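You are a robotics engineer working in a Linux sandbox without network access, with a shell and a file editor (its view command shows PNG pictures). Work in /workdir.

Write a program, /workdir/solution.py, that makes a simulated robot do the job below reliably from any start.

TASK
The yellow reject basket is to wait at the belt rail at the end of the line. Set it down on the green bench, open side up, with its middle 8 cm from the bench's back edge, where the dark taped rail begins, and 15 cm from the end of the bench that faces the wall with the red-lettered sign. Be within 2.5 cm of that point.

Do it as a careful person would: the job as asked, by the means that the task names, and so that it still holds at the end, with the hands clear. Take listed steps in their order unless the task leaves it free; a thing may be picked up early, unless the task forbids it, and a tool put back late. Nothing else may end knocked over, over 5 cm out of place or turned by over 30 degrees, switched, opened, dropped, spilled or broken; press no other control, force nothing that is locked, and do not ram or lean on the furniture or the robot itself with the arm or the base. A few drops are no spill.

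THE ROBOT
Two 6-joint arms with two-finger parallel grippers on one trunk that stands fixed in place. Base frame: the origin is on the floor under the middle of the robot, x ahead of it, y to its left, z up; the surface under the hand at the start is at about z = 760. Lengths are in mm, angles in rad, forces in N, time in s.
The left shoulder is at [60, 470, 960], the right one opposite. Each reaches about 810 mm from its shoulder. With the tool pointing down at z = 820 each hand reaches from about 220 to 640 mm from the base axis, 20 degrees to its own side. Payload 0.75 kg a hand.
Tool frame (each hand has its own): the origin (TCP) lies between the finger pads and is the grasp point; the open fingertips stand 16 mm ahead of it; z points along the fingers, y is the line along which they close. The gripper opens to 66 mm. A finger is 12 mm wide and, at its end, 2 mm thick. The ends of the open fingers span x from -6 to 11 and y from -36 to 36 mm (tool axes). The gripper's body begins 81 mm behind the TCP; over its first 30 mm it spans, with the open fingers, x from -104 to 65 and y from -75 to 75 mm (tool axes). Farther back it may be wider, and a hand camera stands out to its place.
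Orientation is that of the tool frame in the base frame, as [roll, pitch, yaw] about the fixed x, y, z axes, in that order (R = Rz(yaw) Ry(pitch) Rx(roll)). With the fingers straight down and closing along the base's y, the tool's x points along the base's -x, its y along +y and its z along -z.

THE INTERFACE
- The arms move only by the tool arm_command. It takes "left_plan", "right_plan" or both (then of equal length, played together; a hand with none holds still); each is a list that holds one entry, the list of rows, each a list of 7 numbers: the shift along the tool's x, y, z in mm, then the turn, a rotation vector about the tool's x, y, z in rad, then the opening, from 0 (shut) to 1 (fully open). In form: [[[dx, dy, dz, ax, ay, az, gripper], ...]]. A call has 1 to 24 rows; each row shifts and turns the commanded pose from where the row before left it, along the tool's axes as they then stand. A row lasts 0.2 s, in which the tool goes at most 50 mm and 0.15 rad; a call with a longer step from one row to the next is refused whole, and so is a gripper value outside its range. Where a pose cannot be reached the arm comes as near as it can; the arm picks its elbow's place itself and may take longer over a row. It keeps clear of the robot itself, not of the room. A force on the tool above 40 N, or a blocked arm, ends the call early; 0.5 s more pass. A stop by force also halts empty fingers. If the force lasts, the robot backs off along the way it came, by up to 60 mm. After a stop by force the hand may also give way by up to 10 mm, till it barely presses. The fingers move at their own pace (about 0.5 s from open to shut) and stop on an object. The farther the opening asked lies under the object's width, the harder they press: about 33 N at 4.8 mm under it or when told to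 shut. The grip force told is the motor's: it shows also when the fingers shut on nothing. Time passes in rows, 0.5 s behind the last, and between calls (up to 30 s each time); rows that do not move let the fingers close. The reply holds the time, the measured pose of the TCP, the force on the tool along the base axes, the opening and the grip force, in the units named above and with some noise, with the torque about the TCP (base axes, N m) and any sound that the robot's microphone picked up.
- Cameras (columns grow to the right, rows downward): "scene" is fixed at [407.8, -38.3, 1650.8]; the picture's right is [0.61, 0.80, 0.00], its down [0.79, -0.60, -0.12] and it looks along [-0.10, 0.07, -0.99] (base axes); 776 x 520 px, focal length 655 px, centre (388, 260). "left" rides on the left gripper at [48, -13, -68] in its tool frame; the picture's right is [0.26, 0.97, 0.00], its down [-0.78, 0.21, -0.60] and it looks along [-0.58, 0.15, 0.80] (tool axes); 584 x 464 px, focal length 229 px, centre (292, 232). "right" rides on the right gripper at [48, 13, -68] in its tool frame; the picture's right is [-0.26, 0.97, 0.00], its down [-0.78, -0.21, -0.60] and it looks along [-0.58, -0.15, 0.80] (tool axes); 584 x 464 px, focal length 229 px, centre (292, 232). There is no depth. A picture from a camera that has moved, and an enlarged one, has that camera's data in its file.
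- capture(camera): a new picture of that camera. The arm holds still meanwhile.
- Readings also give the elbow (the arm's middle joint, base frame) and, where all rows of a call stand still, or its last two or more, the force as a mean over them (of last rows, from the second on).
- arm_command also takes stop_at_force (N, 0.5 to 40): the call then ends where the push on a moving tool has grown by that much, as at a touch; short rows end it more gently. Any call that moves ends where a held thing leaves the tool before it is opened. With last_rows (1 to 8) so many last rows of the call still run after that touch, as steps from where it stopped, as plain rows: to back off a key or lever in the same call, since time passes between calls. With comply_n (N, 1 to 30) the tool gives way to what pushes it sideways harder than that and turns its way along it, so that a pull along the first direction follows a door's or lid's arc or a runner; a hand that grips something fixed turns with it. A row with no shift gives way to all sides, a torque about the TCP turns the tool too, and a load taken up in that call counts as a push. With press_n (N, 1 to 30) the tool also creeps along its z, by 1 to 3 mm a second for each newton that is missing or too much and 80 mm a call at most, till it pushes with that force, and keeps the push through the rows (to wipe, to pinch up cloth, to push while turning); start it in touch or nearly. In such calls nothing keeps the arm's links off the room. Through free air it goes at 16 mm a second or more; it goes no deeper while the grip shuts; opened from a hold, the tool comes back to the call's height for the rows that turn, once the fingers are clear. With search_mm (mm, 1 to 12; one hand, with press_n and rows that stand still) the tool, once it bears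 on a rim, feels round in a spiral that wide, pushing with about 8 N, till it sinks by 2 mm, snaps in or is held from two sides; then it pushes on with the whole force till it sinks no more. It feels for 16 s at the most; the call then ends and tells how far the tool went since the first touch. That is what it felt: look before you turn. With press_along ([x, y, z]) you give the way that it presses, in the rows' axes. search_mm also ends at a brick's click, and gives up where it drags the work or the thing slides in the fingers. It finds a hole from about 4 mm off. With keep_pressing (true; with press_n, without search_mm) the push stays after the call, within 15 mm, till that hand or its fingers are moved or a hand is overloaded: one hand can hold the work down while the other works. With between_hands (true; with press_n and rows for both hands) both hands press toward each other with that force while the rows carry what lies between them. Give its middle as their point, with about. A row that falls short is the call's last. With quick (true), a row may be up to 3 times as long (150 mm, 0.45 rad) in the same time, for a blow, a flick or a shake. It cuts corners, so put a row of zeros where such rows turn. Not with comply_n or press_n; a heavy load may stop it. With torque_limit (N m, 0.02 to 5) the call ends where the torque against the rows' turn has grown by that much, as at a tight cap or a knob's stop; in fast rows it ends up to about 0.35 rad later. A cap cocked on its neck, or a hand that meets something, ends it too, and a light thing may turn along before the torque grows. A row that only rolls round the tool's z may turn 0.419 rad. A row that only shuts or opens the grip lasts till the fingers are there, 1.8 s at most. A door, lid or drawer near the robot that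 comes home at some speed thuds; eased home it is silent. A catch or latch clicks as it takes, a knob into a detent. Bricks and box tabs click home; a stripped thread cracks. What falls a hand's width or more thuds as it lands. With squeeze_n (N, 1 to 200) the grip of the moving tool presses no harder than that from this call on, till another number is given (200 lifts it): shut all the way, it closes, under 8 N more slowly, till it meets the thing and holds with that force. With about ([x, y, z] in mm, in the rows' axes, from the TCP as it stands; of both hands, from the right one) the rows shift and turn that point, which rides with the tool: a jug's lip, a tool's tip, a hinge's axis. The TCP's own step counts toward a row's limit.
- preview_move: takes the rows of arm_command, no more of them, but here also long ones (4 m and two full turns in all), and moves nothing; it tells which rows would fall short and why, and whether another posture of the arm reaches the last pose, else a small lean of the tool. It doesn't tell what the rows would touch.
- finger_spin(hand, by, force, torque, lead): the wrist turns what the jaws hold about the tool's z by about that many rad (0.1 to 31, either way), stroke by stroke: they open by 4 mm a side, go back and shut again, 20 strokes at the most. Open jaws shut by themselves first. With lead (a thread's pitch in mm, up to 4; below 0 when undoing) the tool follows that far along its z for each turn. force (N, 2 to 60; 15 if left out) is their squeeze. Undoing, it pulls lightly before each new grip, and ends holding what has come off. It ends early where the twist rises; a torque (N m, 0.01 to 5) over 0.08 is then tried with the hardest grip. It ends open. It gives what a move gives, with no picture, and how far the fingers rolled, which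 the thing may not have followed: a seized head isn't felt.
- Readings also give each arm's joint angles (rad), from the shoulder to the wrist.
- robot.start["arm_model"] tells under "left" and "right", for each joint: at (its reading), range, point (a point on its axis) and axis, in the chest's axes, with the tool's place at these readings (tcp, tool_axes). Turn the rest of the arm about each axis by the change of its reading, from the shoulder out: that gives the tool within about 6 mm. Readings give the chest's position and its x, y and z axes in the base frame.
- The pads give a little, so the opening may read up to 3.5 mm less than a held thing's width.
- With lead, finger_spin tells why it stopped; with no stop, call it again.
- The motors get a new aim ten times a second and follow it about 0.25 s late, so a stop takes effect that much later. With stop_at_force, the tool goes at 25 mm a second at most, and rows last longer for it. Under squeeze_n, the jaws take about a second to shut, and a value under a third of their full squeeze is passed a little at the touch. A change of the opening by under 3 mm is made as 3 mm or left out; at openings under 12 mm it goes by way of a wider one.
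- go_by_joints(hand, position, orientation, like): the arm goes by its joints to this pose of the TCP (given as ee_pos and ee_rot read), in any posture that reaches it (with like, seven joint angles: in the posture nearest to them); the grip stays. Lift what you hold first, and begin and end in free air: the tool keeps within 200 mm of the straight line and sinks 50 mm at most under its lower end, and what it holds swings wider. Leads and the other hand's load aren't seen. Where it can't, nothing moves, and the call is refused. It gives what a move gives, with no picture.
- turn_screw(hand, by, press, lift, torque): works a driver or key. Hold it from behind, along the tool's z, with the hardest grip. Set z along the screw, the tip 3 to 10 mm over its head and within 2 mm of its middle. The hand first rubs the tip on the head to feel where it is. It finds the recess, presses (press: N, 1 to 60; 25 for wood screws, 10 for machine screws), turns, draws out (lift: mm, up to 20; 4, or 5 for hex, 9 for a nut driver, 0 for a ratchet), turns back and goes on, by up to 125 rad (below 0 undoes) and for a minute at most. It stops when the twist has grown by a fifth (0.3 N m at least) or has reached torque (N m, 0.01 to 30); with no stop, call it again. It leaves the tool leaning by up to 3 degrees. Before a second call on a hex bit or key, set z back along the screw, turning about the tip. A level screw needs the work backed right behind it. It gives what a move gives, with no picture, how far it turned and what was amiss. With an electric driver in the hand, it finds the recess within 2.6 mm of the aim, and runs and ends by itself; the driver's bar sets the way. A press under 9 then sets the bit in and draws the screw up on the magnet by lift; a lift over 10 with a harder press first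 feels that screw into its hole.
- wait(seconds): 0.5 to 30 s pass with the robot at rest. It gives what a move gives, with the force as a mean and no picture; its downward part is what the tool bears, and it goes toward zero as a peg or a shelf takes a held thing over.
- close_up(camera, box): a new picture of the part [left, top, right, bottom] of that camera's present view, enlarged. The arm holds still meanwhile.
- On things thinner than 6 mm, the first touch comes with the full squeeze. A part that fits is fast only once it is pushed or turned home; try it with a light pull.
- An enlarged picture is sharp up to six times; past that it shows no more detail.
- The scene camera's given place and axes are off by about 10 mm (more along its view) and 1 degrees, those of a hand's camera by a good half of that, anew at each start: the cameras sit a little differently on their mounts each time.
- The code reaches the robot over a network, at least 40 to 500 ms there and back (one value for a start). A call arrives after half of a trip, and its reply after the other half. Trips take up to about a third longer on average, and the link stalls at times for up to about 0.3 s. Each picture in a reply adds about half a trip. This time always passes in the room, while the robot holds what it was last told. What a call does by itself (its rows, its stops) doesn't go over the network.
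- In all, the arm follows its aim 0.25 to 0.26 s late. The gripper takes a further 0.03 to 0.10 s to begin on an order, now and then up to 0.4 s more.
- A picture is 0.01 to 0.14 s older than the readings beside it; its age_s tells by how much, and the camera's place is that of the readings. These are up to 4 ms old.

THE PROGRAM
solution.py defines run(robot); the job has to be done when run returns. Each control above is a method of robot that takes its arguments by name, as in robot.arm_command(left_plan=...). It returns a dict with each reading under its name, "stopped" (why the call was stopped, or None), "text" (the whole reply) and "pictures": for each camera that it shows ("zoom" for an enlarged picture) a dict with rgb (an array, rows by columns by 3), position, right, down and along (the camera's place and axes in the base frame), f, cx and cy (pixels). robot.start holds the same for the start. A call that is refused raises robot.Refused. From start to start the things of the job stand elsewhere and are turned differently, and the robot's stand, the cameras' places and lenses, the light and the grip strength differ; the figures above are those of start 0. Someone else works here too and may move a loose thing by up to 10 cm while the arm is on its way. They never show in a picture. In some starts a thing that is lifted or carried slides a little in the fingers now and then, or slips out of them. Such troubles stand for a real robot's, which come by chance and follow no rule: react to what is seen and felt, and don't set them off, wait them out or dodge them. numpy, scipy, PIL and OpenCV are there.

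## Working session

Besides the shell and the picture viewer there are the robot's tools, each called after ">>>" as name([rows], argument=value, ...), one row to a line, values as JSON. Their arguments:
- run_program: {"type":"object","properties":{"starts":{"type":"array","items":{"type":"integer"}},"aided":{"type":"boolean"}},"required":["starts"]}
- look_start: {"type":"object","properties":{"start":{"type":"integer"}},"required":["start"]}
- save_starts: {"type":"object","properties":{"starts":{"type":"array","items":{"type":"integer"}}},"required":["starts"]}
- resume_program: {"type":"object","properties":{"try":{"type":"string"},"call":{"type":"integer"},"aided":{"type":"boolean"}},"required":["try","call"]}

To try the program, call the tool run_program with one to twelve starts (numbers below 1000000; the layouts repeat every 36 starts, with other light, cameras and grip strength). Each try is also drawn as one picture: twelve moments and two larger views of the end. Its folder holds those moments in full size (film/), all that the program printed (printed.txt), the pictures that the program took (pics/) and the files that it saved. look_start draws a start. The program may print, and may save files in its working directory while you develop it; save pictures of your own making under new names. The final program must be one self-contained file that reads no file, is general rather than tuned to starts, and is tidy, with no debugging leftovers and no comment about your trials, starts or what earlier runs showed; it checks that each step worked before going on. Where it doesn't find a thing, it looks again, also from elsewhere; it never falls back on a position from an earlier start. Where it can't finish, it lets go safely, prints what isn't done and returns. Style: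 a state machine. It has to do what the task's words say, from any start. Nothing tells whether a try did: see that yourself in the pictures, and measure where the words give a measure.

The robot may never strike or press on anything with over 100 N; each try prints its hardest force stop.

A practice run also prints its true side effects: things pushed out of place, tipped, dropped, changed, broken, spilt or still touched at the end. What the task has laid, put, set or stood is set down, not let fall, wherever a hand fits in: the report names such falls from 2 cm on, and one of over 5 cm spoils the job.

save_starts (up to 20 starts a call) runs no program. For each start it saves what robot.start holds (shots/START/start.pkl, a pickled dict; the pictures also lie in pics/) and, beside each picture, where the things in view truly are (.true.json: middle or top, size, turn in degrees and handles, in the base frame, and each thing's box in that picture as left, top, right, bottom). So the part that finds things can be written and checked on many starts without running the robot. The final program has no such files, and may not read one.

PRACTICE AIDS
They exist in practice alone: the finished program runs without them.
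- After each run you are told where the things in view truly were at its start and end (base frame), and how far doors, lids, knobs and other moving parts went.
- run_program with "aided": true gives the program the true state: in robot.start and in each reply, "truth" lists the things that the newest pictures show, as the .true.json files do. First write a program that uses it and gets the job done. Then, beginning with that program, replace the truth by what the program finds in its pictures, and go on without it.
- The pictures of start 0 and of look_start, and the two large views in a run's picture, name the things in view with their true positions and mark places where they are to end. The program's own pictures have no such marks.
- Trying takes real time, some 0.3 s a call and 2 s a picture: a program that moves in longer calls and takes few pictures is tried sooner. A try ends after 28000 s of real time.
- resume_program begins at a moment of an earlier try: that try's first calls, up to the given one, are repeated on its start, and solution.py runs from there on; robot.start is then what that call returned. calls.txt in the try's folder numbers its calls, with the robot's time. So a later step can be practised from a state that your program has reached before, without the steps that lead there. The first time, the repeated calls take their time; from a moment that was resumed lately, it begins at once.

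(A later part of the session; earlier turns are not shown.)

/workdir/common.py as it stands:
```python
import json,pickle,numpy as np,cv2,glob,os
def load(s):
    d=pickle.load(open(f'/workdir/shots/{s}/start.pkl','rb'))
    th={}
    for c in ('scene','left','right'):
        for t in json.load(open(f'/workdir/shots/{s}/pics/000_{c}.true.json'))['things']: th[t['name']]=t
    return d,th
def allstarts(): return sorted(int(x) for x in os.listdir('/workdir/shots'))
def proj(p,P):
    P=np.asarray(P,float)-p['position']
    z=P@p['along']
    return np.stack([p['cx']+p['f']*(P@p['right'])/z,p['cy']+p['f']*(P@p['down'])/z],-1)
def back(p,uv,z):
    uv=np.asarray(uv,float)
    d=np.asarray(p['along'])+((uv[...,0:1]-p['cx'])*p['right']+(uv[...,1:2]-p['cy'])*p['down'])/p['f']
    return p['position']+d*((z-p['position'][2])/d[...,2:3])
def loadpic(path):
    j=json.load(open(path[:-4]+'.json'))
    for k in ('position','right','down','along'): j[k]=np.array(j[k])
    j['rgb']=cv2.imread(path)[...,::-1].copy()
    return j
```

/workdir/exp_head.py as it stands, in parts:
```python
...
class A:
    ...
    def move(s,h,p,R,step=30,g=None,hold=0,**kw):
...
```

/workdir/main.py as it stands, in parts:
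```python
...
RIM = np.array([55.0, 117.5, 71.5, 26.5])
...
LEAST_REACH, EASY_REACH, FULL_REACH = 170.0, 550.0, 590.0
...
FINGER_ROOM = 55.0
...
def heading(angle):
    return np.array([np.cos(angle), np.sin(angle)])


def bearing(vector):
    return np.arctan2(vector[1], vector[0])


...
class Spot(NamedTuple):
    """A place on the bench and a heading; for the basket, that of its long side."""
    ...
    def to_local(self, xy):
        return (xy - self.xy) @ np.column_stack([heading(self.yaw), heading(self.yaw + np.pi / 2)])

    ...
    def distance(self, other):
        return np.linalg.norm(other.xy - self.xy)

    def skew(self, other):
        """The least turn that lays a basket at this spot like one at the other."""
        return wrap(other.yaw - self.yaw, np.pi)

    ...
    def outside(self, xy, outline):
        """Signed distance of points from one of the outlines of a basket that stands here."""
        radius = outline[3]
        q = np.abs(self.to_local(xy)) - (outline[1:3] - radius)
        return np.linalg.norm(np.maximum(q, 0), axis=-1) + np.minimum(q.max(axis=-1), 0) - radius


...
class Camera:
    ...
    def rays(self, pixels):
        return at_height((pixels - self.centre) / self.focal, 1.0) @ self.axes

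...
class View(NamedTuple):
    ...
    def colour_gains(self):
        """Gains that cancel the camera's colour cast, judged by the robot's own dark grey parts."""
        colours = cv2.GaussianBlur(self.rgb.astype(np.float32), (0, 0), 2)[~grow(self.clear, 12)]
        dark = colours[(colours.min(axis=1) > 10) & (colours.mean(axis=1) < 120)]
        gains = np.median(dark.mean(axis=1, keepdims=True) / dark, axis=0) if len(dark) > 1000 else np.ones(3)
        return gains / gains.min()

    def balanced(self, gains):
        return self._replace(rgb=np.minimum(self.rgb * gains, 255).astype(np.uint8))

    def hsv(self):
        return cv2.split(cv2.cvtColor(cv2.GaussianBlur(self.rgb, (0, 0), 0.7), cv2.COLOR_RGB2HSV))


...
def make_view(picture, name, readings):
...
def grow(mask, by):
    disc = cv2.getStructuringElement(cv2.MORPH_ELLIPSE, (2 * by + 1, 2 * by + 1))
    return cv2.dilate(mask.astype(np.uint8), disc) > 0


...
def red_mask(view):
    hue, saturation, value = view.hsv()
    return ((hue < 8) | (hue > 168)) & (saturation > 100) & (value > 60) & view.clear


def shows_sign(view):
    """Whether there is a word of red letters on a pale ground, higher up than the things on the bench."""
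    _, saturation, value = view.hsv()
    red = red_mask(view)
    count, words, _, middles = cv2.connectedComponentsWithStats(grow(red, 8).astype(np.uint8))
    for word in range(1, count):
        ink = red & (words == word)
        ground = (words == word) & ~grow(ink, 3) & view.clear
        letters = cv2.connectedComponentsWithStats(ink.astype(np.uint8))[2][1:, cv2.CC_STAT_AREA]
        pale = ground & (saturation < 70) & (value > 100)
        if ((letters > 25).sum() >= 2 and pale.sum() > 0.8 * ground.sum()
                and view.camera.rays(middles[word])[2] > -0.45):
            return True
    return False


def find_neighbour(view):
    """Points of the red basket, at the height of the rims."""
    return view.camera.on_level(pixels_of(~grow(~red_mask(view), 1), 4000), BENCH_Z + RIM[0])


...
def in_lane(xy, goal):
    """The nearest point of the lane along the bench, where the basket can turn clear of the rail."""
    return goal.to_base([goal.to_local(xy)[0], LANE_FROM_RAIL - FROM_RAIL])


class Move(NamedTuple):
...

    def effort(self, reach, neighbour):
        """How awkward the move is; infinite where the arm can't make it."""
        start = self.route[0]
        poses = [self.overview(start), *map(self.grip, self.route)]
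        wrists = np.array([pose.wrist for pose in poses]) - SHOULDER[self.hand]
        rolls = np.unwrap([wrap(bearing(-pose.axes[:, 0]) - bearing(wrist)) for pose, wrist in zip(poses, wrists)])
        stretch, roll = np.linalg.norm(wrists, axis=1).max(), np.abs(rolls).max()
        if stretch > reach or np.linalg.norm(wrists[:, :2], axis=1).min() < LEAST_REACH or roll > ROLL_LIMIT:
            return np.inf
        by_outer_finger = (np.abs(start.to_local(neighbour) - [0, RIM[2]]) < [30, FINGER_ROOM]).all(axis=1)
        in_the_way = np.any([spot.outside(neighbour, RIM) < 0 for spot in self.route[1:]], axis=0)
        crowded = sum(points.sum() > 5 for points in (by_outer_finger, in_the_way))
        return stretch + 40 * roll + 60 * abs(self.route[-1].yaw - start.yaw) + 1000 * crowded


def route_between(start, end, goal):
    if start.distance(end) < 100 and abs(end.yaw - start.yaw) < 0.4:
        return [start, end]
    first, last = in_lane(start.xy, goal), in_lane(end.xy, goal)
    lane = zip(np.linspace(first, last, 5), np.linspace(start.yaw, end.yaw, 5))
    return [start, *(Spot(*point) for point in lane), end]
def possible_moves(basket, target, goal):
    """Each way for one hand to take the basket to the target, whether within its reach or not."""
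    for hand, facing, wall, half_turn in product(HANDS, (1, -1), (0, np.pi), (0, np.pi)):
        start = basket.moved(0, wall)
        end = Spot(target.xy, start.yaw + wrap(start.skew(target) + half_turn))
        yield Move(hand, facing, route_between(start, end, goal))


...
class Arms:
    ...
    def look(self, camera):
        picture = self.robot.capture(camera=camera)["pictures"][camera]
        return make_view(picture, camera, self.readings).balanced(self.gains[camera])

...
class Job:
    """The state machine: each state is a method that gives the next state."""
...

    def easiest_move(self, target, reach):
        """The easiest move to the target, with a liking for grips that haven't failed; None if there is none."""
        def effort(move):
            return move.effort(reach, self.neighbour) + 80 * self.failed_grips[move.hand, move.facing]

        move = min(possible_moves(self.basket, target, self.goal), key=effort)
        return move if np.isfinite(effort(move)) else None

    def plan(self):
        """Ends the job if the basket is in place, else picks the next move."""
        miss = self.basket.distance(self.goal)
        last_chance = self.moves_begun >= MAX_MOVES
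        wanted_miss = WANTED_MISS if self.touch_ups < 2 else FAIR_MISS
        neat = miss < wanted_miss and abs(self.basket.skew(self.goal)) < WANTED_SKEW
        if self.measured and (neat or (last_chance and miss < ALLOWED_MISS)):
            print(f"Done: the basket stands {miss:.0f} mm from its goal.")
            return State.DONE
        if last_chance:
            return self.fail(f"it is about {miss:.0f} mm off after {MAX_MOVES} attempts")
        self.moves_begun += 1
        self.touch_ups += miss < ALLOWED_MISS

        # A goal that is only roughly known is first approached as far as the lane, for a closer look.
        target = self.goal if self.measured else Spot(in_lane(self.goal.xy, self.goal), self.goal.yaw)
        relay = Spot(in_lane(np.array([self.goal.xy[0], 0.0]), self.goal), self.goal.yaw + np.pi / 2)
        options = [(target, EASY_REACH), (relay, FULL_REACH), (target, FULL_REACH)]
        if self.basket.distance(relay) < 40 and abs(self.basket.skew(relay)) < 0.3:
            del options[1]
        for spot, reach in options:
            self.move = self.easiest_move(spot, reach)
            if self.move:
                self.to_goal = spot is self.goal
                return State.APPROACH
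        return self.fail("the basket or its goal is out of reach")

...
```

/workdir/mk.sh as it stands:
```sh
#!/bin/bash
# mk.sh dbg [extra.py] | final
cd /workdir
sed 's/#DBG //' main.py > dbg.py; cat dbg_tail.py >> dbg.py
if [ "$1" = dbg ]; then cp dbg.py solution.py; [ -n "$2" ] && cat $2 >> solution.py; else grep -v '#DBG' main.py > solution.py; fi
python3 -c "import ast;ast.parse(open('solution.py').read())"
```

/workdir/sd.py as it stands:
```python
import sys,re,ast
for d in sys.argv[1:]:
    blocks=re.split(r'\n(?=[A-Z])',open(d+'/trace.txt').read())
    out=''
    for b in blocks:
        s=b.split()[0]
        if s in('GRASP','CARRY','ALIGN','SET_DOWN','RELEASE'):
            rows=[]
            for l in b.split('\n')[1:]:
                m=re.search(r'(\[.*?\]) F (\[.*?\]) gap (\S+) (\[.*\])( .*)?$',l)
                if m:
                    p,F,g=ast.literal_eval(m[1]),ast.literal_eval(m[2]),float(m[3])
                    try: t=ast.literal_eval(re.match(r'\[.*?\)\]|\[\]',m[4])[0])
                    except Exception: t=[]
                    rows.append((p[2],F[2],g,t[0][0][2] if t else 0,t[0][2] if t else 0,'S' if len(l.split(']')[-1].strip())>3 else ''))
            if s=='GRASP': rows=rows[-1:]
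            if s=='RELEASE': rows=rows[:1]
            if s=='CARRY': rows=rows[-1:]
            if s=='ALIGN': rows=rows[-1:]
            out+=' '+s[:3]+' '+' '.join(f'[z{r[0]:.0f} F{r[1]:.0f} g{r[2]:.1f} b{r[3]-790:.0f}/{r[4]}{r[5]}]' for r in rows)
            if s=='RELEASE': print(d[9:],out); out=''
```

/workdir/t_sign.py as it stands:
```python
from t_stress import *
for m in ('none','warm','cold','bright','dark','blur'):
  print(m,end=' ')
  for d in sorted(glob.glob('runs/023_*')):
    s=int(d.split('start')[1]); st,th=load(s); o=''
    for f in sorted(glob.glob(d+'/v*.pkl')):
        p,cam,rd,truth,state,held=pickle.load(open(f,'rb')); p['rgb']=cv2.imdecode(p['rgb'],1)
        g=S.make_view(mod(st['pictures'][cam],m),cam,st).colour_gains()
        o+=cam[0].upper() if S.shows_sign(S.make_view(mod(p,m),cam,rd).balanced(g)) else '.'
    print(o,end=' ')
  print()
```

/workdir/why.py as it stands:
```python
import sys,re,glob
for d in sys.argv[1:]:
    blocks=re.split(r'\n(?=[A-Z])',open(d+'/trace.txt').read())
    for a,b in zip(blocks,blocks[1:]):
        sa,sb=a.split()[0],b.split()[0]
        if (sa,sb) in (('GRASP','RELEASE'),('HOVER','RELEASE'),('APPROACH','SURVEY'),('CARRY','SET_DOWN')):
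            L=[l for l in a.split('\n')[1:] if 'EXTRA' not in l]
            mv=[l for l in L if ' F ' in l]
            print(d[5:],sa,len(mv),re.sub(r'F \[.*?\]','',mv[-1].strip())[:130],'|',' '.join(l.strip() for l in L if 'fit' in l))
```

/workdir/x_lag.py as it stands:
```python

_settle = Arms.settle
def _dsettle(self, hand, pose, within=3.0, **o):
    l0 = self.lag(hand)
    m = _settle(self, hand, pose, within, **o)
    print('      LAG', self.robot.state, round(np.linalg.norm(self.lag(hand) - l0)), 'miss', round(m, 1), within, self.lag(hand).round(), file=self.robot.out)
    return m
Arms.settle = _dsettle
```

```bash
cd /workdir && cat > t_sign2.py <<'E'
from t_stress import *
ims=[]
for d in sorted(glob.glob('runs/023_*'))[:12]:
    s=int(d.split('start')[1]); st,th=load(s)
    for f in sorted(glob.glob(d+'/v*.pkl')):
        p,cam,rd,truth,state,held=pickle.load(open(f,'rb')); p['rgb']=cv2.imdecode(p['rgb'],1)
        view=S.make_view(p,cam,rd).balanced(S.make_view(st['pictures'][cam],cam,st).colour_gains())
        _, saturation, value = view.hsv(); red = S.red_mask(view)
        count, words, _, middles = cv2.connectedComponentsWithStats(S.grow(red, 8).astype(np.uint8))
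        for word in range(1, count):
            ink = red & (words == word)
            ground = (words == word) & ~S.grow(ink, 3) & view.clear
            letters = cv2.connectedComponentsWithStats(ink.astype(np.uint8))[2][1:, cv2.CC_STAT_AREA]
            pale = ground & (saturation < 70) & (value > 100)
            if (letters>25).sum()>=2:
                print(s,cam,middles[word].round(),sorted(letters[letters>10].tolist()),round(pale.sum()/ground.sum(),2),round(view.camera.rays(middles[word])[2],2),'even',round(float(value[ground].std()/value[ground].mean()),2))
                if cam=='left': ims.append(cv2.resize(cv2.getRectSubPix(view.rgb,(90,90),tuple(middles[word]))[...,::-1],None,fx=4,fy=4,interpolation=cv2.INTER_CUBIC))
cv2.imwrite('pics/z.png',np.hstack(ims[:4]))
E
python3 t_sign2.py
```

```text
40 right [267.  42.] [118, 168, 169, 172, 354, 432, 571] 1.0 -0.27 even 0.01
40 left [417. 114.] [49, 173] 0.91 -0.11 even 0.29
40 left [219.  52.] [50, 211] 0.94 -0.11 even 0.29
45 right [277.  66.] [64, 93, 97, 99, 257, 302, 407] 1.0 -0.16 even 0.0
45 left [452. 108.] [62, 211] 0.97 -0.17 even 0.26
45 left [249.  40.] [45, 218] 0.93 -0.19 even 0.29
52 right [333.  66.] [124, 170, 178, 181, 408, 486, 645] 1.0 -0.1 even 0.02
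52 left [444. 103.] [57, 192] 0.95 -0.18 even 0.28
52 left [240.  52.] [54, 193] 0.95 -0.13 even 0.27
57 right [306.  67.] [13, 16, 18, 23, 26, 218, 257, 336] 0.98 -0.13 even 0.03
57 left [426. 127.] [39, 171] 0.97 -0.08 even 0.24
57 left [232.  65.] [50, 197] 0.94 -0.07 even 0.25
59 right [277. 118.] [17, 25, 149, 170, 224] 1.0 0.03 even 0.03
59 left [437. 123.] [72, 221] 0.93 -0.1 even 0.31
59 right [545.  39.] [78, 101, 126, 177, 263, 672, 739] 1.0 0.04 even 0.01
59 left [241.  72.] [64, 219] 0.94 -0.07 even 0.3
63 right [295.  61.] [19, 53, 105, 112, 114, 307, 363, 478] 1.0 -0.17 even 0.02
63 left [430. 110.] [51, 180] 0.96 -0.14 even 0.25
63 left [231.  60.] [45, 189] 0.95 -0.09 even 0.25
69 right [285. 105.] [13, 18, 25, 30, 136, 156, 207] 1.0 -0.01 even 0.03
69 left [433. 124.] [55, 207] 0.87 -0.09 even 0.28
69 right [554.  37.] [20, 38, 66, 131, 631, 688] 1.0 0.04 even 0.02
69 left [239.  57.] [57, 235] 0.94 -0.12 even 0.27
74 right [305.  64.] [90, 124, 130, 142, 316, 377, 484] 1.0 -0.14 even 0.02
74 left [448.  86.] [77, 224] 0.97 -0.25 even 0.25
74 left [238.  18.] [63, 254] 0.96 -0.26 even 0.26
80 right [326.  79.] [73, 101, 103, 107, 267, 320, 415] 1.0 -0.06 even 0.01
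80 left [412. 142.] [30, 141] 0.93 -0.0 even 0.27
85 right [282.  68.] [13, 15, 29, 44, 70, 71, 227, 266, 349] 1.0 -0.15 even 0.0
85 left [407. 134.] [40, 157] 0.94 -0.03 even 0.29
85 left [217.  68.] [48, 206] 0.95 -0.05 even 0.28
91 right [314.  67.] [19, 42, 114, 115, 117, 306, 373, 506] 1.0 -0.11 even 0.02
91 left [213.  45.] [56, 205] 0.97 -0.13 even 0.24
95 right [275. 121.] [11, 19, 27, 33, 152, 171, 227] 1.0 0.04 even 0.03
95 left [435. 121.] [52, 200] 0.98 -0.1 even 0.21
95 right [542.  40.] [118, 138, 181, 576, 677, 736] 1.0 0.04 even 0.02
95 left [237.  70.] [45, 198] 0.97 -0.06 even 0.24
```

View /workdir/pics/z.png

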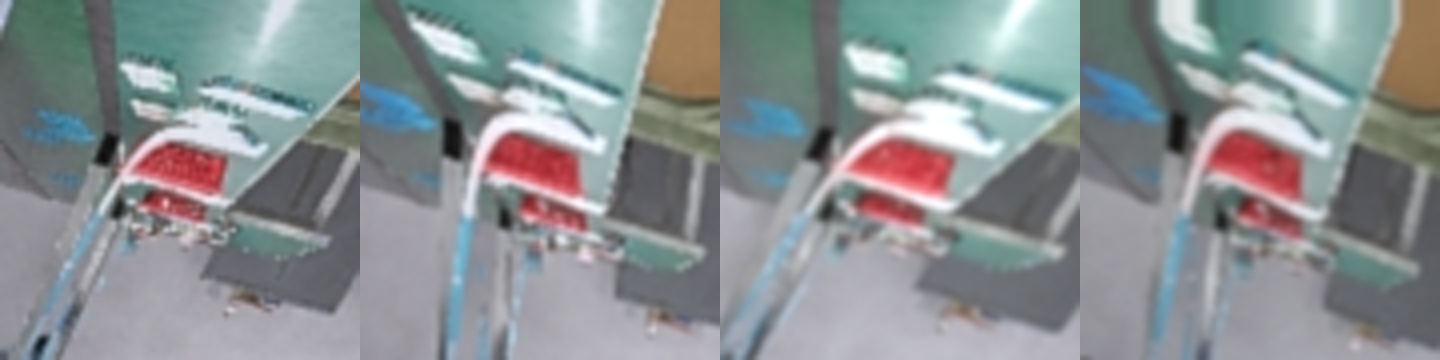

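```bash
cd /workdir && python3 - <<'E'
s=open('main.py').read()
a=s.index('def shows_sign'); b=s.index('def find_neighbour')
s=s[:a]+'''def shows_sign(view):
    """Whether there is a word of red letters on a plain, pale ground."""
    _, saturation, value = view.hsv()
    red = red_mask(view)
    count, words = cv2.connectedComponents(grow(red, 8).astype(np.uint8))
    for word in range(1, count):
        ink = red & (words == word)
        ground = (words == word) & ~grow(ink, 3)
        letters = cv2.connectedComponentsWithStats(ink.astype(np.uint8))[2][1:, cv2.CC_STAT_AREA]
        darker, lighter = np.percentile(value[ground], [15, 85])
        if (letters > 25).sum() >= 2 and darker > 0.85 * lighter and np.median(saturation[ground]) < 60:
            return True
    return False


'''+s[b:]
open('main.py','w').write(s)
E
./mk.sh dbg x_lag.py; python3 t_sign.py
```

```text
none R... R... R... R... R.R. R... R.R. R... R... R... R... R.R. 
warm R... R... R... R... R.R. R... R.R. R... R... R... R... R.R. 
cold R... R... R... R... R.R. R... R.R. R... R... R... R... R.R. 
bright R... R... R... R... R.R. R... R.R. R... R... R... R..L RLR. 
dark R... R... R... R... R.R. R... R.R. R... R... R... R... R.R. 
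blur R... R... R... R... R.R. R... R.R. R... R... R... R... R.R. 
```

>>> run_program(starts=[85,46,52,55,58,59,60,61,62,63,64,65], aided=true)

```text
start 85: the program ran to its end; ended at 132 s after 83 calls; force stops 0; side effects: none; picture: runs/024_start85/film.png
truly, at the start (base frame, mm): yellow reject basket middle [318.0, 172.0, 790.0], turned -90.0 degrees; long green bench middle [374.0, 2099.0, 745.0], turned -90.0 degrees; wide red basket middle [370.0, 368.0, 791.0], turned -90.0 degrees
truly, at the end (base frame, mm): yellow reject basket middle [470.0, -250.0, 790.0], turned 179.0 degrees; long green bench middle [374.0, 2099.0, 745.0], turned -90.0 degrees; wide red basket middle [370.0, 370.0, 791.0], turned -90.0 degrees
find surv plan appr hove gras rele surv plan appr hove gras carr alig set_ rele surv plan appr hove gras carr alig set_ rele surv plan Done: the basket stands 4 mm from its goal.

start 46: the program ran to its end; ended at 96 s after 52 calls; force stops 0; side effects: none; picture: runs/024_start46/film.png
truly, at the start (base frame, mm): yellow reject basket middle [320.0, 35.0, 790.0], turned -90.0 degrees; long green bench middle [374.0, 2199.0, 745.0], turned -90.0 degrees; wide red basket middle [370.0, 345.0, 791.0], turned -90.0 degrees
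truly, at the end (base frame, mm): yellow reject basket middle [467.0, -152.0, 790.0], turned 176.0 degrees; long green bench middle [374.0, 2199.0, 745.0], turned -90.0 degrees; wide red basket middle [370.0, 345.0, 791.0], turned -90.0 degrees
find surv plan appr hove rele surv plan appr hove gras carr alig set_ rele surv plan Done: the basket stands 3 mm from its goal.

start 52: the program ran to its end; ended at 108 s after 65 calls; force stops 0; side effects: none; picture: runs/024_start52/film.png
truly, at the start (base frame, mm): yellow reject basket middle [318.0, 187.0, 790.0], turned -90.0 degrees; long green bench middle [374.0, 2299.0, 745.0], turned -90.0 degrees; wide red basket middle [316.0, 600.0, 791.0], turned -90.0 degrees
truly, at the end (base frame, mm): yellow reject basket middle [471.0, -49.0, 790.0], turned -180.0 degrees; long green bench middle [374.0, 2299.0, 745.0], turned -90.0 degrees; wide red basket middle [316.0, 600.0, 791.0], turned -90.0 degrees
find surv plan appr hove gras carr alig set_ rele surv plan appr hove gras carr alig set_ rele surv plan Done: the basket stands 7 mm from its goal.

start 55: the program ran to its end; ended at 138 s after 79 calls; force stops 0; side effects: none; picture: runs/024_start55/film.png
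truly, at the start (base frame, mm): yellow reject basket middle [404.0, 215.0, 790.0], turned -90.0 degrees; long green bench middle [374.0, 2249.0, 745.0], turned -90.0 degrees
truly, at the end (base frame, mm): yellow reject basket middle [473.0, -95.0, 790.0], turned 180.0 degrees; long green bench middle [374.0, 2249.0, 745.0], turned -90.0 degrees; wide red basket middle [370.0, 651.0, 791.0], turned -90.0 degrees
find surv plan appr hove rele surv plan appr hove gras carr alig set_ rele surv plan appr hove gras carr alig set_ rele surv plan Done: the basket stands 7 mm from its goal.

start 58: the program ran to its end; ended at 113 s after 65 calls; force stops 0; side effects: none; picture: runs/024_start58/film.png
truly, at the start (base frame, mm): yellow reject basket middle [421.0, 304.0, 790.0], turned -90.0 degrees; long green bench middle [424.0, 2149.0, 745.0], turned -90.0 degrees
truly, at the end (base frame, mm): yellow reject basket middle [521.0, -196.0, 790.0], turned 179.0 degrees; long green bench middle [424.0, 2149.0, 745.0], turned -90.0 degrees; wide red basket middle [420.0, 635.0, 791.0], turned -90.0 degrees
find surv plan appr hove gras carr alig set_ rele surv plan appr hove gras carr alig set_ rele surv plan Done: the basket stands 5 mm from its goal.

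start 59: the program ran to its end; ended at 137 s after 67 calls; force stops 0; side effects: none; picture: runs/024_start59/film.png
truly, at the start (base frame, mm): yellow reject basket middle [443.0, 113.0, 790.0], turned -90.0 degrees; long green bench middle [374.0, 1999.0, 745.0], turned -90.0 degrees
truly, at the end (base frame, mm): yellow reject basket middle [469.0, -343.0, 790.0], turned 180.0 degrees; long green bench middle [374.0, 1999.0, 745.0], turned -90.0 degrees; wide red basket middle [370.0, 483.0, 791.0], turned -90.0 degrees
find surv plan appr hove gras carr alig set_ rele surv plan appr hove gras carr alig set_ rele surv plan Done: the basket stands 5 mm from its goal.

start 60: the program ran to its end; ended at 112 s after 71 calls; force stops 0; side effects: none; picture: runs/024_start60/film.png
truly, at the start (base frame, mm): yellow reject basket middle [446.0, 260.0, 790.0], turned -90.0 degrees; long green bench middle [374.0, 2099.0, 745.0], turned -90.0 degrees; wide red basket middle [370.0, 522.0, 791.0], turned -90.0 degrees
truly, at the end (base frame, mm): yellow reject basket middle [476.0, -241.0, 790.0], turned 180.0 degrees; long green bench middle [374.0, 2099.0, 745.0], turned -90.0 degrees
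find surv plan appr hove gras carr alig set_ rele surv plan appr hove gras carr alig set_ rele surv plan Done: the basket stands 11 mm from its goal.

start 61: the program ran to its end; ended at 105 s after 65 calls; force stops 0; side effects: none; picture: runs/024_start61/film.png
truly, at the start (base frame, mm): yellow reject basket middle [415.0, 196.0, 790.0], turned -90.0 degrees; long green bench middle [374.0, 2199.0, 745.0], turned -90.0 degrees; wide red basket middle [370.0, 467.0, 791.0], turned -90.0 degrees
truly, at the end (base frame, mm): yellow reject basket middle [472.0, -147.0, 790.0], turned -180.0 degrees; long green bench middle [374.0, 2199.0, 745.0], turned -90.0 degrees; wide red basket middle [370.0, 467.0, 791.0], turned -90.0 degrees
find surv plan appr hove gras carr alig set_ rele surv plan appr hove gras carr alig set_ rele surv plan Done: the basket stands 5 mm from its goal.

start 62: the program ran to its end; ended at 121 s after 64 calls; force stops 0; side effects: none; picture: runs/024_start62/film.png
truly, at the start (base frame, mm): yellow reject basket middle [349.0, 299.0, 790.0], turned -90.0 degrees; long green bench middle [374.0, 2199.0, 745.0], turned -90.0 degrees; wide red basket middle [370.0, 654.0, 791.0], turned -90.0 degrees
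truly, at the end (base frame, mm): yellow reject basket middle [469.0, -138.0, 790.0], turned 180.0 degrees; long green bench middle [374.0, 2199.0, 745.0], turned -90.0 degrees
find surv plan appr hove gras carr alig set_ rele surv plan appr hove gras carr alig set_ rele surv plan Done: the basket stands 10 mm from its goal.

start 63: the program ran to its end; ended at 123 s after 74 calls; force stops 0; side effects: none; picture: runs/024_start63/film.png
truly, at the start (base frame, mm): yellow reject basket middle [320.0, 116.0, 790.0], turned -90.0 degrees; long green bench middle [374.0, 2199.0, 745.0], turned -90.0 degrees; wide red basket middle [370.0, 391.0, 791.0], turned -90.0 degrees
truly, at the end (base frame, mm): yellow reject basket middle [468.0, -148.0, 790.0], turned 179.0 degrees; long green bench middle [374.0, 2199.0, 745.0], turned -90.0 degrees; wide red basket middle [370.0, 391.0, 791.0], turned -90.0 degrees
find surv plan appr hove gras carr alig set_ rele surv plan appr hove rele surv plan appr hove gras carr alig set_ rele surv plan Done: the basket stands 4 mm from its goal.

start 64: the program ran to its end; ended at 112 s after 64 calls; force stops 0; side effects: none; picture: runs/024_start64/film.png
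truly, at the start (base frame, mm): yellow reject basket middle [446.0, 322.0, 790.0], turned -90.0 degrees; long green bench middle [374.0, 2199.0, 745.0], turned -90.0 degrees; wide red basket middle [370.0, 553.0, 791.0], turned -90.0 degrees
truly, at the end (base frame, mm): yellow reject basket middle [467.0, -144.0, 790.0], turned -180.0 degrees; long green bench middle [374.0, 2199.0, 745.0], turned -90.0 degrees; wide red basket middle [370.0, 553.0, 791.0], turned -90.0 degrees
find surv plan appr hove gras carr alig set_ rele surv plan appr hove gras carr alig set_ rele surv plan Done: the basket stands 4 mm from its goal.

start 65: the program ran to its end; ended at 135 s after 66 calls; force stops 0; side effects: none; picture: runs/024_start65/film.png
truly, at the start (base frame, mm): yellow reject basket middle [312.0, 310.0, 790.0], turned -90.0 degrees; long green bench middle [374.0, 2199.0, 745.0], turned -90.0 degrees
truly, at the end (base frame, mm): yellow reject basket middle [471.0, -147.0, 790.0], turned -180.0 degrees; long green bench middle [374.0, 2199.0, 745.0], turned -90.0 degrees; wide red basket middle [370.0, 693.0, 791.0], turned -90.0 degrees
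find surv plan appr hove gras carr alig set_ rele surv plan appr hove gras carr alig set_ rele surv plan Done: the basket stands 4 mm from its goal.
```

```bash
cd /workdir && python3 why.py runs/024_*; python3 sd.py runs/024_*; grep -h LAG runs/024_*/trace.txt | awk '{if($3>m[$2])m[$2]=$3; if($5>e[$2])e[$2]=$5} END{for(k in m)print k,m[k],e[k]}'; sed -n 14,50p runs/024_start85/trace.txt | cut -c1-150
```

```text
024_start46 HOVER 2 14 30.7 r 1 [330.0, -51.7, 863.5]  gap 40.0 [([416.0, 60.0, 790.0], -90.0, 0)] | fit ('wall', [-24.0, -24.0, -24.0, -23.0, -23.0, -23.0, -24.0, -29.0, -30.0, -32.0])
024_start55 HOVER 2 13 26.4 l 1 [400.7, 300.4, 864.0]  gap 40.0 [([404.0, 312.0, 790.0], -92.0, 0)] | fit ('wall', [35.0, 34.0, 34.0, 34.0, 34.0, 34.0, 34.0, 34.0, 32.0, 34.0, 34.0, 34.0, 34.0, 34.0, 34.0, 34.0])
024_start63 HOVER 2 38 66.0 r 1 [386.4, -90.6, 864.7]  gap 40.0 [([331.0, 8.0, 790.0], -91.0, 0)] | fit ('wall', [-23.0, -17.0, -15.0, -15.0, -15.0, -16.0, -16.0, -16.0, -16.0, -16.0, -16.0, -16.0, -16.0])
024_start85 GRASP 4 17 32.4 l 2 [322.4, 118.0, 797.6]  gap 40.0 [([371.0, 183.0, 790.0], -90.0, 0)] | fit ('wall', [-2.0, -2.0, -2.0, -2.0, -2.0, -3.0, -3.0, -4.0, -4.0, -4.0, -5.0, -5.0, -6.0, -9.0, -19.0]) fit [1.0, 0.99, 0.26, 0.0, 0.0, 0.0, 371.56, 185.46, 0.27]
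start46  REL [z863 F6 g40.0 b0/0]
start46  GRA [z799 F6 g5.2 b1/1] CAR [z825 F1 g4.8 b25/6] ALI [z808 F3 g4.8 b10/5] SET [z805 F10 g5.2 b7/4] [z804 F11 g5.2 b7/4] REL [z798 F6 g40.0 b0/0]
start52  GRA [z797 F8 g5.2 b0/0] CAR [z824 F1 g4.9 b27/2] ALI [z809 F4 g4.9 b13/1] SET [z795 F9 g4.9 b0/0] [z795 F11 g4.9 b0/0] REL [z791 F5 g39.9 b0/0]
start52  GRA [z800 F8 g6.3 b1/1] CAR [z824 F1 g6.3 b16/5] ALI [z806 F2 g4.9 b6/4] SET [z798 F10 g5.2 b1/1] [z797 F9 g5.2 b1/1] REL [z793 F5 g39.2 b0/0]
start55  REL [z864 F4 g40.0 b0/0]
start55  GRA [z797 F8 g5.8 b0/0] CAR [z824 F2 g5.6 b24/3] ALI [z808 F5 g5.6 b9/2] SET [z798 F10 g5.8 b0/0] [z798 F11 g5.8 b0/0] REL [z793 F6 g39.8 b0/0]
start55  GRA [z799 F6 g5.6 b0/0] CAR [z824 F1 g5.4 b22/3] ALI [z805 F-8 g5.4 b4/2] SET [z799 F11 g5.4 b0/0] [z799 F11 g5.4 b0/0] REL [z794 F5 g39.4 b0/0]
start58  GRA [z796 F5 g6.7 b4/4] CAR [z822 F1 g7.2 b18/5] ALI [z809 F3 g7.2 b6/5] SET [z798 F10 g7.2 b0/0] [z798 F11 g7.2 b0/0] REL [z791 F4 g39.1 b0/0]
start58  GRA [z798 F5 g4.9 b1/1] CAR [z827 F0 g3.8 b37/0] ALI [z808 F4 g3.8 b19/1] SET [z790 F10 g3.8 b1/1] [z790 F11 g3.8 b1/1] REL [z785 F6 g39.7 b0/0]
start59  GRA [z797 F4 g5.5 b0/0] CAR [z822 F1 g5.5 b27/1] ALI [z810 F3 g5.5 b14/1] SET [z796 F9 g5.5 b0/0] [z796 F10 g5.5 b0/0] REL [z788 F4 g39.5 b0/0]
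start59  GRA [z798 F4 g7.0 b0/0] CAR [z828 F1 g6.8 b24/3] ALI [z807 F0 g6.8 b5/2] SET [z800 F11 g6.5 b0/0] [z800 F10 g6.5 b0/0] REL [z798 F6 g39.5 b0/0]
start60  GRA [z797 F8 g5.1 b0/0] CAR [z823 F-1 g4.9 b28/1] ALI [z808 F3 g4.9 b12/1] SET [z794 F10 g4.9 b0/0] [z794 F11 g4.9 b0/0] REL [z794 F0 g40.0 b0/0]
start60  GRA [z797 F5 g4.9 b1/1] CAR [z827 F1 g4.9 b28/5] ALI [z811 F-2 g4.9 b12/3] SET [z796 F12 g4.9 b0/0] [z796 F12 g4.9 b0/0] REL [z796 F-0 g39.7 b0/0]
start61  GRA [z797 F6 g5.5 b0/0] CAR [z822 F0 g6.5 b15/6] ALI [z810 F6 g6.5 b5/4] SET [z800 F10 g6.5 b0/0] [z800 F10 g6.5 b0/0] REL [z795 F4 g39.6 b0/0]
start61  GRA [z796 F5 g5.5 b0/0] CAR [z826 F1 g5.3 b27/2] ALI [z808 F4 g5.3 b10/2] SET [z796 F10 g5.3 b0/0] [z796 F10 g5.3 b0/0] REL [z796 F-2 g39.4 b0/0]
start62  GRA [z797 F8 g5.3 b0/0] CAR [z823 F0 g3.4 b23/5] ALI [z807 F4 g3.4 b9/4] SET [z799 F10 g3.4 b2/2] [z798 F9 g3.4 b2/2] REL [z790 F3 g39.5 b0/0]
start62  GRA [z800 F4 g4.9 b2/1] CAR [z825 F1 g3.0 b45/2] ALI [z809 F2 g2.7 b32/3] SET [z779 F12 g2.7 b3/3] [z779 F10 g2.7 b3/3] REL [z781 F1 g39.1 b0/0]
start63  GRA [z799 F6 g5.5 b0/0] CAR [z823 F1 g5.5 b23/2] ALI [z809 F4 g5.5 b9/2] SET [z798 F10 g5.5 b0/0] [z798 F9 g5.5 b0/0] REL [z798 F0 g39.5 b0/0]
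start63  REL [z864 F3 g40.0 b0/0]
start63  GRA [z797 F5 g5.0 b0/0] CAR [z826 F1 g4.8 b29/3] ALI [z808 F3 g4.8 b11/2] SET [z795 F10 g4.8 b0/0] [z795 F12 g4.8 b0/0] REL [z790 F5 g39.8 b0/0]
start64  GRA [z797 F5 g5.3 b1/0] CAR [z824 F1 g5.3 b29/1] ALI [z808 F4 g5.3 b12/1] SET [z794 F10 g5.3 b0/0] [z794 F11 g5.3 b0/0] REL [z790 F6 g39.1 b0/0]
start64  GRA [z798 F5 g5.3 b0/0] CAR [z825 F1 g5.3 b26/2] ALI [z808 F2 g5.3 b9/1] SET [z797 F10 g5.3 b0/0] [z797 F11 g5.3 b0/0] REL [z797 F-1 g39.5 b0/0]
start65  GRA [z797 F8 g4.7 b1/1] CAR [z822 F2 g2.7 b31/4] ALI [z808 F4 g2.7 b18/3] SET [z792 F11 g2.7 b3/2] [z790 F10 g2.7 b1/2] [z790 F11 g2.7 b1/2] REL [z786 F7 g39.4 b0/0]
start65  GRA [z799 F5 g6.6 b0/0] CAR [z824 F0 g5.9 b18/6] ALI [z807 F4 g5.9 b4/3] SET [z802 F10 g5.9 b1/1] [z801 F10 g5.9 b1/1] REL [z797 F5 g40.2 b0/0]
start85  GRA [z798 F5 g40.0 b0/0] REL [z798 F5 g40.0 b0/0]
start85  GRA [z791 F11 g5.0 b1/1] CAR [z822 F0 g4.8 b35/1] ALI [z808 F4 g4.8 b21/1] SET [z788 F9 g4.8 b0/1] [z788 F12 g4.8 b1/1] REL [z784 F5 g39.8 b0/0]
start85  GRA [z799 F4 g5.8 b0/0] CAR [z826 F1 g5.1 b26/5] ALI [z807 F3 g5.1 b8/4] SET [z797 F10 g5.3 b0/0] [z797 F13 g5.3 b0/0] REL [z797 F-0 g39.4 b0/0]
GRASP 20 8.0
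HOVER 2 5.8
FIND_SIGN  9.1
CARRY 7 5.8
APPROACH  9.7
ALIGN 18 3.8
SURVEY  17.0
   8 17.2 r J [223.7, -633.0, 1080.5] F [4.4, -2.0, -5.7] gap 65.9 [([318.0, 172.0, 790.0], -90.0, 0)] 
   9 capture scene [([318.0, 172.0, 790.0], -90.0, 0)]
     fit [1.0, 0.98, 2.65, -0.04, -0.03, -10.29, 319.26, 173.54, 0.16]
     fit ('line', 342, 355)
     fit ('line', 108, 108)
     basket ([319.0, 174.0], 0.2) goal ([469.0, -246.0], 90.2) True
PLAN
     move left -1 ([319.0, 174.0], 180.2) ([388.0, -0.0], 0.2)
APPROACH
   10 23.1 l 22 [268.6, 90.2, 971.6] F [-8.6, 20.4, -5.5] gap 65.9 [([318.0, 172.0, 790.0], -90.0, 0)] 
      LAG APPROACH 0 miss 4.2 25.0 [ 1. -4. -1.]
   11 capture left [([318.0, 172.0, 790.0], -90.0, 0)]
     fit [1.0, 0.99, 0.63, -3.67, 3.3, 3.13, 323.43, 163.34, 177.85]
HOVER
   12 26.0 l 7 [319.4, 80.7, 869.7] F [1.0, -3.4, 4.5] gap 40.0 [([371.0, 183.0, 790.0], -90.0, 0)] 
      LAG HOVER 0 miss 5.2 6.0 [ 1.  1. -5.]
   13 capture left [([371.0, 183.0, 790.0], -90.0, 0)]
     fit ('wall', [-12.0, -12.0, -12.0, -12.0, -13.0, -13.0, -13.0, -13.0, -13.0, -14.0, -14.0, -15.0, -16.0, -20.0, -30.0])
GRASP
   14 27.4 l 3 [318.2, 102.7, 834.0] F [9.8, -18.1, -3.1] gap 40.0 [([371.0, 183.0, 790.0], -90.0, 0)] 
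   15 28.4 l 2 [320.5, 100.0, 847.6] F [4.7, -9.1, -6.7] gap 40.0 [([371.0, 183.0, 790.0], -90.0, 0)] 
      LAG GRASP 20 miss 2.9 8.0 [ 4. -4. 14.]
   16 31.0 l 6 [323.8, 110.8, 817.0] F [2.6, -4.5, 5.5] gap 40.0 [([371.0, 183.0, 790.0], -90.0, 0)] 
   17 32.4 l 2 [322.4, 118.0, 797.6] F [-0.1, -1.6, 5.3] gap 40.0 [([371.0, 183.0, 790.0], -90.0, 0)] 
      LAG GRASP 19 miss 2.1 4.0 [ 1. -0. -5.]
   18 capture left [([371.0, 183.0, 790.0], -90.0, 0)]
   19 capture scene [([371.0, 183.0, 790.0], -90.0, 0)]
     fit ('wall', [-2.0, -2.0, -2.0, -2.0, -2.0, -3.0, -3.0, -4.0, -4.0, -4.0, -5.0, -5.0, -6.0, -9.0, -19.0])
     fit [1.0, 0.99, 0.26, 0.0, 0.0, 0.0, 371.56, 185.46, 0.27]
RELEASE
   20 34.4 l 4 [322.4, 118.0, 797.5] F [0.0, -1.1, 4.7] gap 40.0 [([371.0, 183.0, 790.0], -90.0, 0)] 
   21 36.3 l 7 [319.3, 87.6, 895.3] F [-0.3, 2.6, -8.6] gap 40.0 [([371.0, 183.0, 790.0], -90.0, 0)] 
SURVEY
   22 41.3 l 22 [225.4, 632.5, 1081.7] F [4.2, 3.3, -1.5] gap 65.9 [([371.0, 183.0, 790.0], -90.0, 0)] 
      LAG SURVEY 0 miss 3.2 25.0 [-3.  0. -2.]
   23 42.1 l J [224.0, 633.8, 1082.0] F [5.1, 3.0, -0.9] gap 65.9 [([371.0, 183.0, 790.0], -90.0, 0)] 
   24 capture scene [([371.0, 183.0, 790.0], -90.0, 0)]
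```

```bash
cd /workdir && python3 - <<'E'
import pickle,glob
for f in sorted(glob.glob('runs/024_start85/v*left.pkl')):
    p,cam,rd,truth,state,held=pickle.load(open(f,'rb'))
    print(f[-13:],state,rd['left_ee_pos'],rd['left_ee_rot'],rd['left_joint angles'],{k:v for k,v in rd.items() if 'allow' in k or 'short' in k})
st=pickle.load(open('shots/85/start.pkl','rb'))
m=st['arm_model']['left']; print([j['range'] for j in (m['joints'] if 'joints' in m else m)])
E
sed -n 50,95p runs/024_start85/trace.txt | cut -c1-150
```

```text
v011_left.pkl APPROACH [268.6, 90.2, 971.6] [2.672, -0.009, -3.136] [1.148, 0.59, 0.0, 1.068, -0.187, 1.915, 1.127] {"left joints allow a turn about the tool's z of": [4.189, -1.92]}
v013_left.pkl HOVER [319.4, 80.7, 869.7] [2.815, 0.0, 3.103] [1.054, 0.688, 0.0, 1.208, -0.169, 1.529, 1.045] {"left joints allow a turn about the tool's z of": [4.014, -1.92]}
v018_left.pkl GRASP [322.4, 118.0, 797.6] [2.826, 0.002, 3.1] [1.011, 0.696, 0.0, 1.456, -0.187, 1.257, 1.051] {"left joints allow a turn about the tool's z of": [4.014, -1.92]}
v026_left.pkl APPROACH [319.6, 273.8, 977.4] [-2.692, 0.0, -3.127] [0.4, -0.192, 0.0, 2.133, 0.475, 1.061, 0.206] {"left joints allow a turn about the tool's z of": [3.142, -2.793]}
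v029_left.pkl HOVER [369.2, 263.9, 864.0] [-2.828, 0.002, 3.084] [0.433, 0.182, 0.0, 2.077, 0.408, 0.808, 0.099] {"left joints allow a turn about the tool's z of": [3.142, -2.967]}
v035_left.pkl GRASP [368.5, 240.3, 800.9] [-2.824, 0.012, 3.079] [0.496, 0.354, 0.0, 2.091, 0.506, 0.613, 0.024] {"left joints allow a turn about the tool's z of": [2.967, -2.967]}
   24 capture scene [([371.0, 183.0, 790.0], -90.0, 0)]
     fit [1.0, 0.96, 0.18, 0.0, 0.0, 0.0, 371.38, 184.72, 0.68]
     basket ([371.0, 185.0], 0.7) goal ([469.0, -246.0], 90.2) True
PLAN
     move left 1 ([371.0, 185.0], 0.7) ([388.0, -0.0], 0.2)
APPROACH
   25 46.0 l 14 [319.6, 273.8, 977.4] F [1.9, 0.6, 7.1] gap 65.9 [([371.0, 183.0, 790.0], -90.0, 0)] 
      LAG APPROACH 0 miss 7.7 25.0 [ 1. -3. -7.]
   26 capture left [([371.0, 183.0, 790.0], -90.0, 0)]
     fit [1.0, 0.99, 0.81, -3.08, 1.08, 4.41, 364.07, 182.36, 176.88]
HOVER
   27 48.8 l 7 [363.2, 267.6, 869.1] F [-11.1, 6.5, 1.6] gap 40.0 [([371.0, 183.0, 790.0], -90.0, 0)] 
   28 49.6 l 1 [369.2, 263.9, 864.0] F [-7.0, 4.5, 2.7] gap 40.0 [([371.0, 183.0, 790.0], -90.0, 0)] 
      LAG HOVER 1 miss 1.0 6.0 [ 5. -3. -4.]
   29 capture left [([371.0, 183.0, 790.0], -90.0, 0)]
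     fit ('wall', [1.0, 1.0, 0.0, 0.0, 0.0, -0.0, -0.0, -0.0, -1.0, -1.0, -1.0, -1.0, -1.0, -1.0, -1.0, -1.0])
GRASP
   30 50.8 l 2 [372.4, 258.4, 853.3] F [1.4, 0.7, 6.3] gap 40.0 [([371.0, 183.0, 790.0], -90.0, 0)] 
      LAG GRASP 5 miss 5.2 8.0 [ 1. -2. -7.]
   31 53.7 l 6 [369.6, 239.0, 803.1] F [1.9, -2.9, 12.6] gap 38.7 [([371.0, 183.0, 790.0], -90.0, 0)] 
   32 54.6 l 1 [368.8, 239.0, 801.9] F [2.1, -4.2, 16.5] gap 37.9 [([371.0, 183.0, 790.0], -90.0, 0)] 
   33 55.4 l 1 [368.6, 239.9, 801.0] F [-1.6, -4.0, 18.5] gap 37.0 [([371.0, 183.0, 790.0], -90.0, 0)] 
   34 56.2 l 1 [368.5, 240.3, 800.9] F [-2.6, -4.7, 20.6] gap 37.0 [([371.0, 183.0, 790.0], -90.0, 0)] 
      LAG GRASP 20 miss 3.7 4.0 [ -6.   9. -22.]
   35 capture left [([371.0, 183.0, 790.0], -90.0, 0)]
   36 capture scene [([371.0, 183.0, 790.0], -90.0, 0)]
   37 58.5 l 4 [364.4, 245.9, 791.0] F [0.7, -1.7, 11.3] gap 5.0 [([373.0, 188.0, 791.0], -87.0, 1)] 
     fit ('wall', [-0.0, -1.0, -1.0, -1.0, -1.0, -2.0, -2.0, -2.0, -2.0, -2.0, -2.0, -3.0, -3.0, -3.0])
     fit [1.0, 0.99, 0.19, 0.0, 0.0, 0.0, 371.44, 184.53, 0.7]
CARRY
   38 60.1 l 5 [360.2, 245.3, 813.7] F [-1.8, 1.3, -10.1] gap 4.8 [([368.0, 187.0, 814.0], -88.0, 0)] 
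   39 61.1 l 2 [365.7, 241.0, 823.8] F [0.1, 0.3, -8.5] gap 4.8 [([373.0, 183.0, 825.0], -88.0, 2)] 
      LAG CARRY 2 miss 1.8 6.0 [ 9. -5.  8.]
   40 61.8 l 1 [379.0, 242.6, 826.2] F [-12.4, 5.1, 0.4] gap 4.8 [([386.0, 184.0, 827.0], -88.0, 2)] 
   41 63.0 l 3 [379.7, 198.2, 825.5] F [-11.7, 7.1, 0.0] gap 4.8 [([387.0, 140.0, 827.0], -88.0, 2)] 
   42 64.2 l 3 [379.9, 152.4, 824.6] F [-11.7, 9.1, 1.5] gap 4.8 [([386.0, 94.0, 827.0], -88.0, 2)] 
   43 65.4 l 3 [381.2, 106.8, 823.3] F [-11.2, 11.0, 1.2] gap 4.8 [([387.0, 49.0, 826.0], -88.0, 2)] 
   44 66.6 l 3 [381.4, 59.5, 822.3] F [-11.6, 13.8, 1.0] gap 4.8 [([386.0, 1.0, 825.0], -89.0, 1)] 
   45 67.4 l 1 [381.7, 59.1, 822.1] F [-12.6, 13.5, 0.2] gap 4.8 [([387.0, 1.0, 825.0], -89.0, 1)] 
ALIGN
   46 68.4 l 2 [383.5, 57.4, 808.4] F [-11.1, 13.0, 3.8] gap 4.8 [([389.0, -1.0, 811.0], -89.0, 1)] 
      LAG ALIGN 2 miss 2.4 3.0 [ 4. -6.  0.]
SET_DOWN
   47 72.0 l 15 [386.4, 54.2, 788.0] F [-6.0, 8.3, 8.9] gap 4.8 [([392.0, -3.0, 790.0], -88.0, 1)] 
   48 75.5 l 15 [386.5, 54.1, 788.0] F [-6.1, 8.4, 11.5] gap 4.8 [([392.0, -4.0, 791.0], -88.0, 1)] 
RELEASETraceback (most recent call last):
  File "<stdin>", line 6, in <module>
TypeError: string indices must be integers, not 'str'
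```

```bash
cd /workdir && python3 - <<'E'
s=open('main.py').read()
def rep(a,b):
    global s
    assert s.count(a)==1,a
    s=s.replace(a,b)
rep("    def effort(self, reach, neighbour):","    def effort(self, reach):")
rep('''        by_outer_finger = (np.abs(start.to_local(neighbour) - [0, RIM[2]]) < [30, FINGER_ROOM]).all(axis=1)
        in_the_way = np.any([spot.outside(neighbour, RIM) < 0 for spot in self.route[1:]], axis=0)
        crowded = sum(points.sum() > 5 for points in (by_outer_finger, in_the_way))
        return stretch + 40 * roll + 60 * abs(self.route[-1].yaw - start.yaw) + 1000 * crowded
''','''        return stretch + 40 * roll + 60 * abs(self.route[-1].yaw - start.yaw)

    def clashes(self, neighbour):
        """How many of the two, the outer finger and the carried basket, would brush the neighbouring basket."""
        by_outer_finger = (np.abs(self.route[0].to_local(neighbour) - [0, RIM[2]]) < [30, FINGER_ROOM]).all(axis=1)
        in_the_way = np.any([spot.outside(neighbour, RIM) < 0 for spot in self.route[1:]], axis=0)
        return sum(points.sum() > 5 for points in (by_outer_finger, in_the_way))
''')
a=s.index("    def easiest_move"); b=s.index("    def plan(self)")
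s=s[:a]+'''    def easiest_move(self, target, reach, clashes):
        """The easiest move to the target, with a liking for grips that haven't failed; None if there is none."""
        moves = [move for move in possible_moves(self.basket, target, self.goal)
                 if np.isfinite(move.effort(reach)) and move.clashes(self.neighbour) <= clashes]
        return min(moves, key=lambda move: move.effort(reach) + 80 * self.failed_grips[move.hand, move.facing],
                   default=None)

    def targets(self):
        """Where the basket may go next, best first, and how far the arm may stretch for that."""
        # A goal that is only roughly known is first approached as far as the lane, for a closer look.
        final = self.goal if self.measured else Spot(in_lane(self.goal.xy, self.goal), self.goal.yaw)
        relay = Spot(in_lane(np.array([self.goal.xy[0], 0.0]), self.goal), self.goal.yaw + np.pi / 2)
        yield final, EASY_REACH
        if self.basket.distance(relay) > 40 or abs(self.basket.skew(relay)) > 0.3:
            yield relay, FULL_REACH
        yield final, FULL_REACH
        step_clear = 55 * heading(bearing(self.goal.xy - self.basket.xy))
        yield Spot(in_lane(self.basket.xy + step_clear, self.goal), self.basket.yaw), FULL_REACH

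'''+s[b:]
a=s.index("\n        # A goal that is only roughly known is first approached as far as the lane, for a closer look.\n        target ="); b=s.index("            if self.move:\n")
s=s[:a]+'''        for clashes, (target, reach) in product((0, 1), self.targets()):
            self.move = self.easiest_move(target, reach, clashes)
'''+s[b:]
rep("self.to_goal = spot is self.goal","self.to_goal = target is self.goal")
open('main.py','w').write(s)
E
./mk.sh dbg x_lag.py
cat > t_plan.py <<'E'
from common import *
import dbg as S, collections, io, contextlib
rng=np.random.default_rng(0); C=collections.Counter(); bad=[]
lay={}
for s in allstarts():
    st,th=load(s); lay.setdefault(s%36,{}).update(th)
print([lay[0]['wide red basket'][k] for k in lay[0]['wide red basket'] if 'size' in k])
for l,th in lay.items():
    b=th['long green bench']['centre']; goal=S.Spot(np.array([b[0]+94.,b[1]-2349]),np.pi/2)
    y0=np.array(th['yellow reject basket']['centre'][:2]); red=np.array(th['wide red basket']['centre'][:2]) if 'wide red basket' in th else np.array([370,650])
    nb=red+rng.uniform(-1,1,(1500,2))*[125,80]
    for k in range(25):
        d=S.heading(rng.uniform(0,7))*rng.uniform(40,100)*(k>0); xy=(y0 if k<18 else np.array([goal.xy[0]-80,0]))+d
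        if xy[1]>red[1]-80-72-3 or not goal.xy[0]+80-350+60<xy[0]<goal.xy[0]+80-40: continue
        j=S.Job.__new__(S.Job); j.goal=goal; j.basket=S.Spot(xy,rng.normal(0,.03)); j.neighbour=nb; j.measured=True; j.moves_begun=j.touch_ups=0; j.failed_grips=collections.Counter()
        seq=''
        while True:
            with contextlib.redirect_stdout(io.StringIO()): n=j.plan()
            if n.name!='APPROACH': break
            m=j.move; seq+=m.hand[0]+('G' if j.to_goal else 'R' if abs(m.route[-1].xy[1])<1 else 'A')+('h' if abs(m.route[-1].yaw-m.route[0].yaw)>2.5 else '')+'!'*m.clashes(nb)+' '
            j.basket=m.route[-1]
        C[seq+n.name]+=1
        if '!' in seq or n.name!='DONE' or seq.count(' ')>3: bad.append((l,xy.round(),red,goal.xy,seq+n.name))
for k,v in C.most_common(): print(v,k)
for x in bad[:30]: print(*x)
E
OMP_NUM_THREADS=1 python3 t_plan.py
```

```text
[[155.0, 245.0, 62.0]]
459 lR rG DONE
307 rG DONE
36 lRh rG DONE
8 lA lR rG DONE
7 rR rG DONE
6 lR! rG DONE
3 [425. 168.] [370. 360.] [ 468. -250.] lR! rG DONE
12 [553. 268.] [506. 450.] [ 518. -200.] lR! rG DONE
21 [484.  68.] [420. 273.] [ 518. -200.] lR! rG DONE
31 [483. 226.] [370. 384.] [ 468. -150.] lR! rG DONE
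31 [476. 220.] [370. 384.] [ 468. -150.] lR! rG DONE
31 [454. 194.] [370. 384.] [ 468. -150.] lR! rG DONE
```

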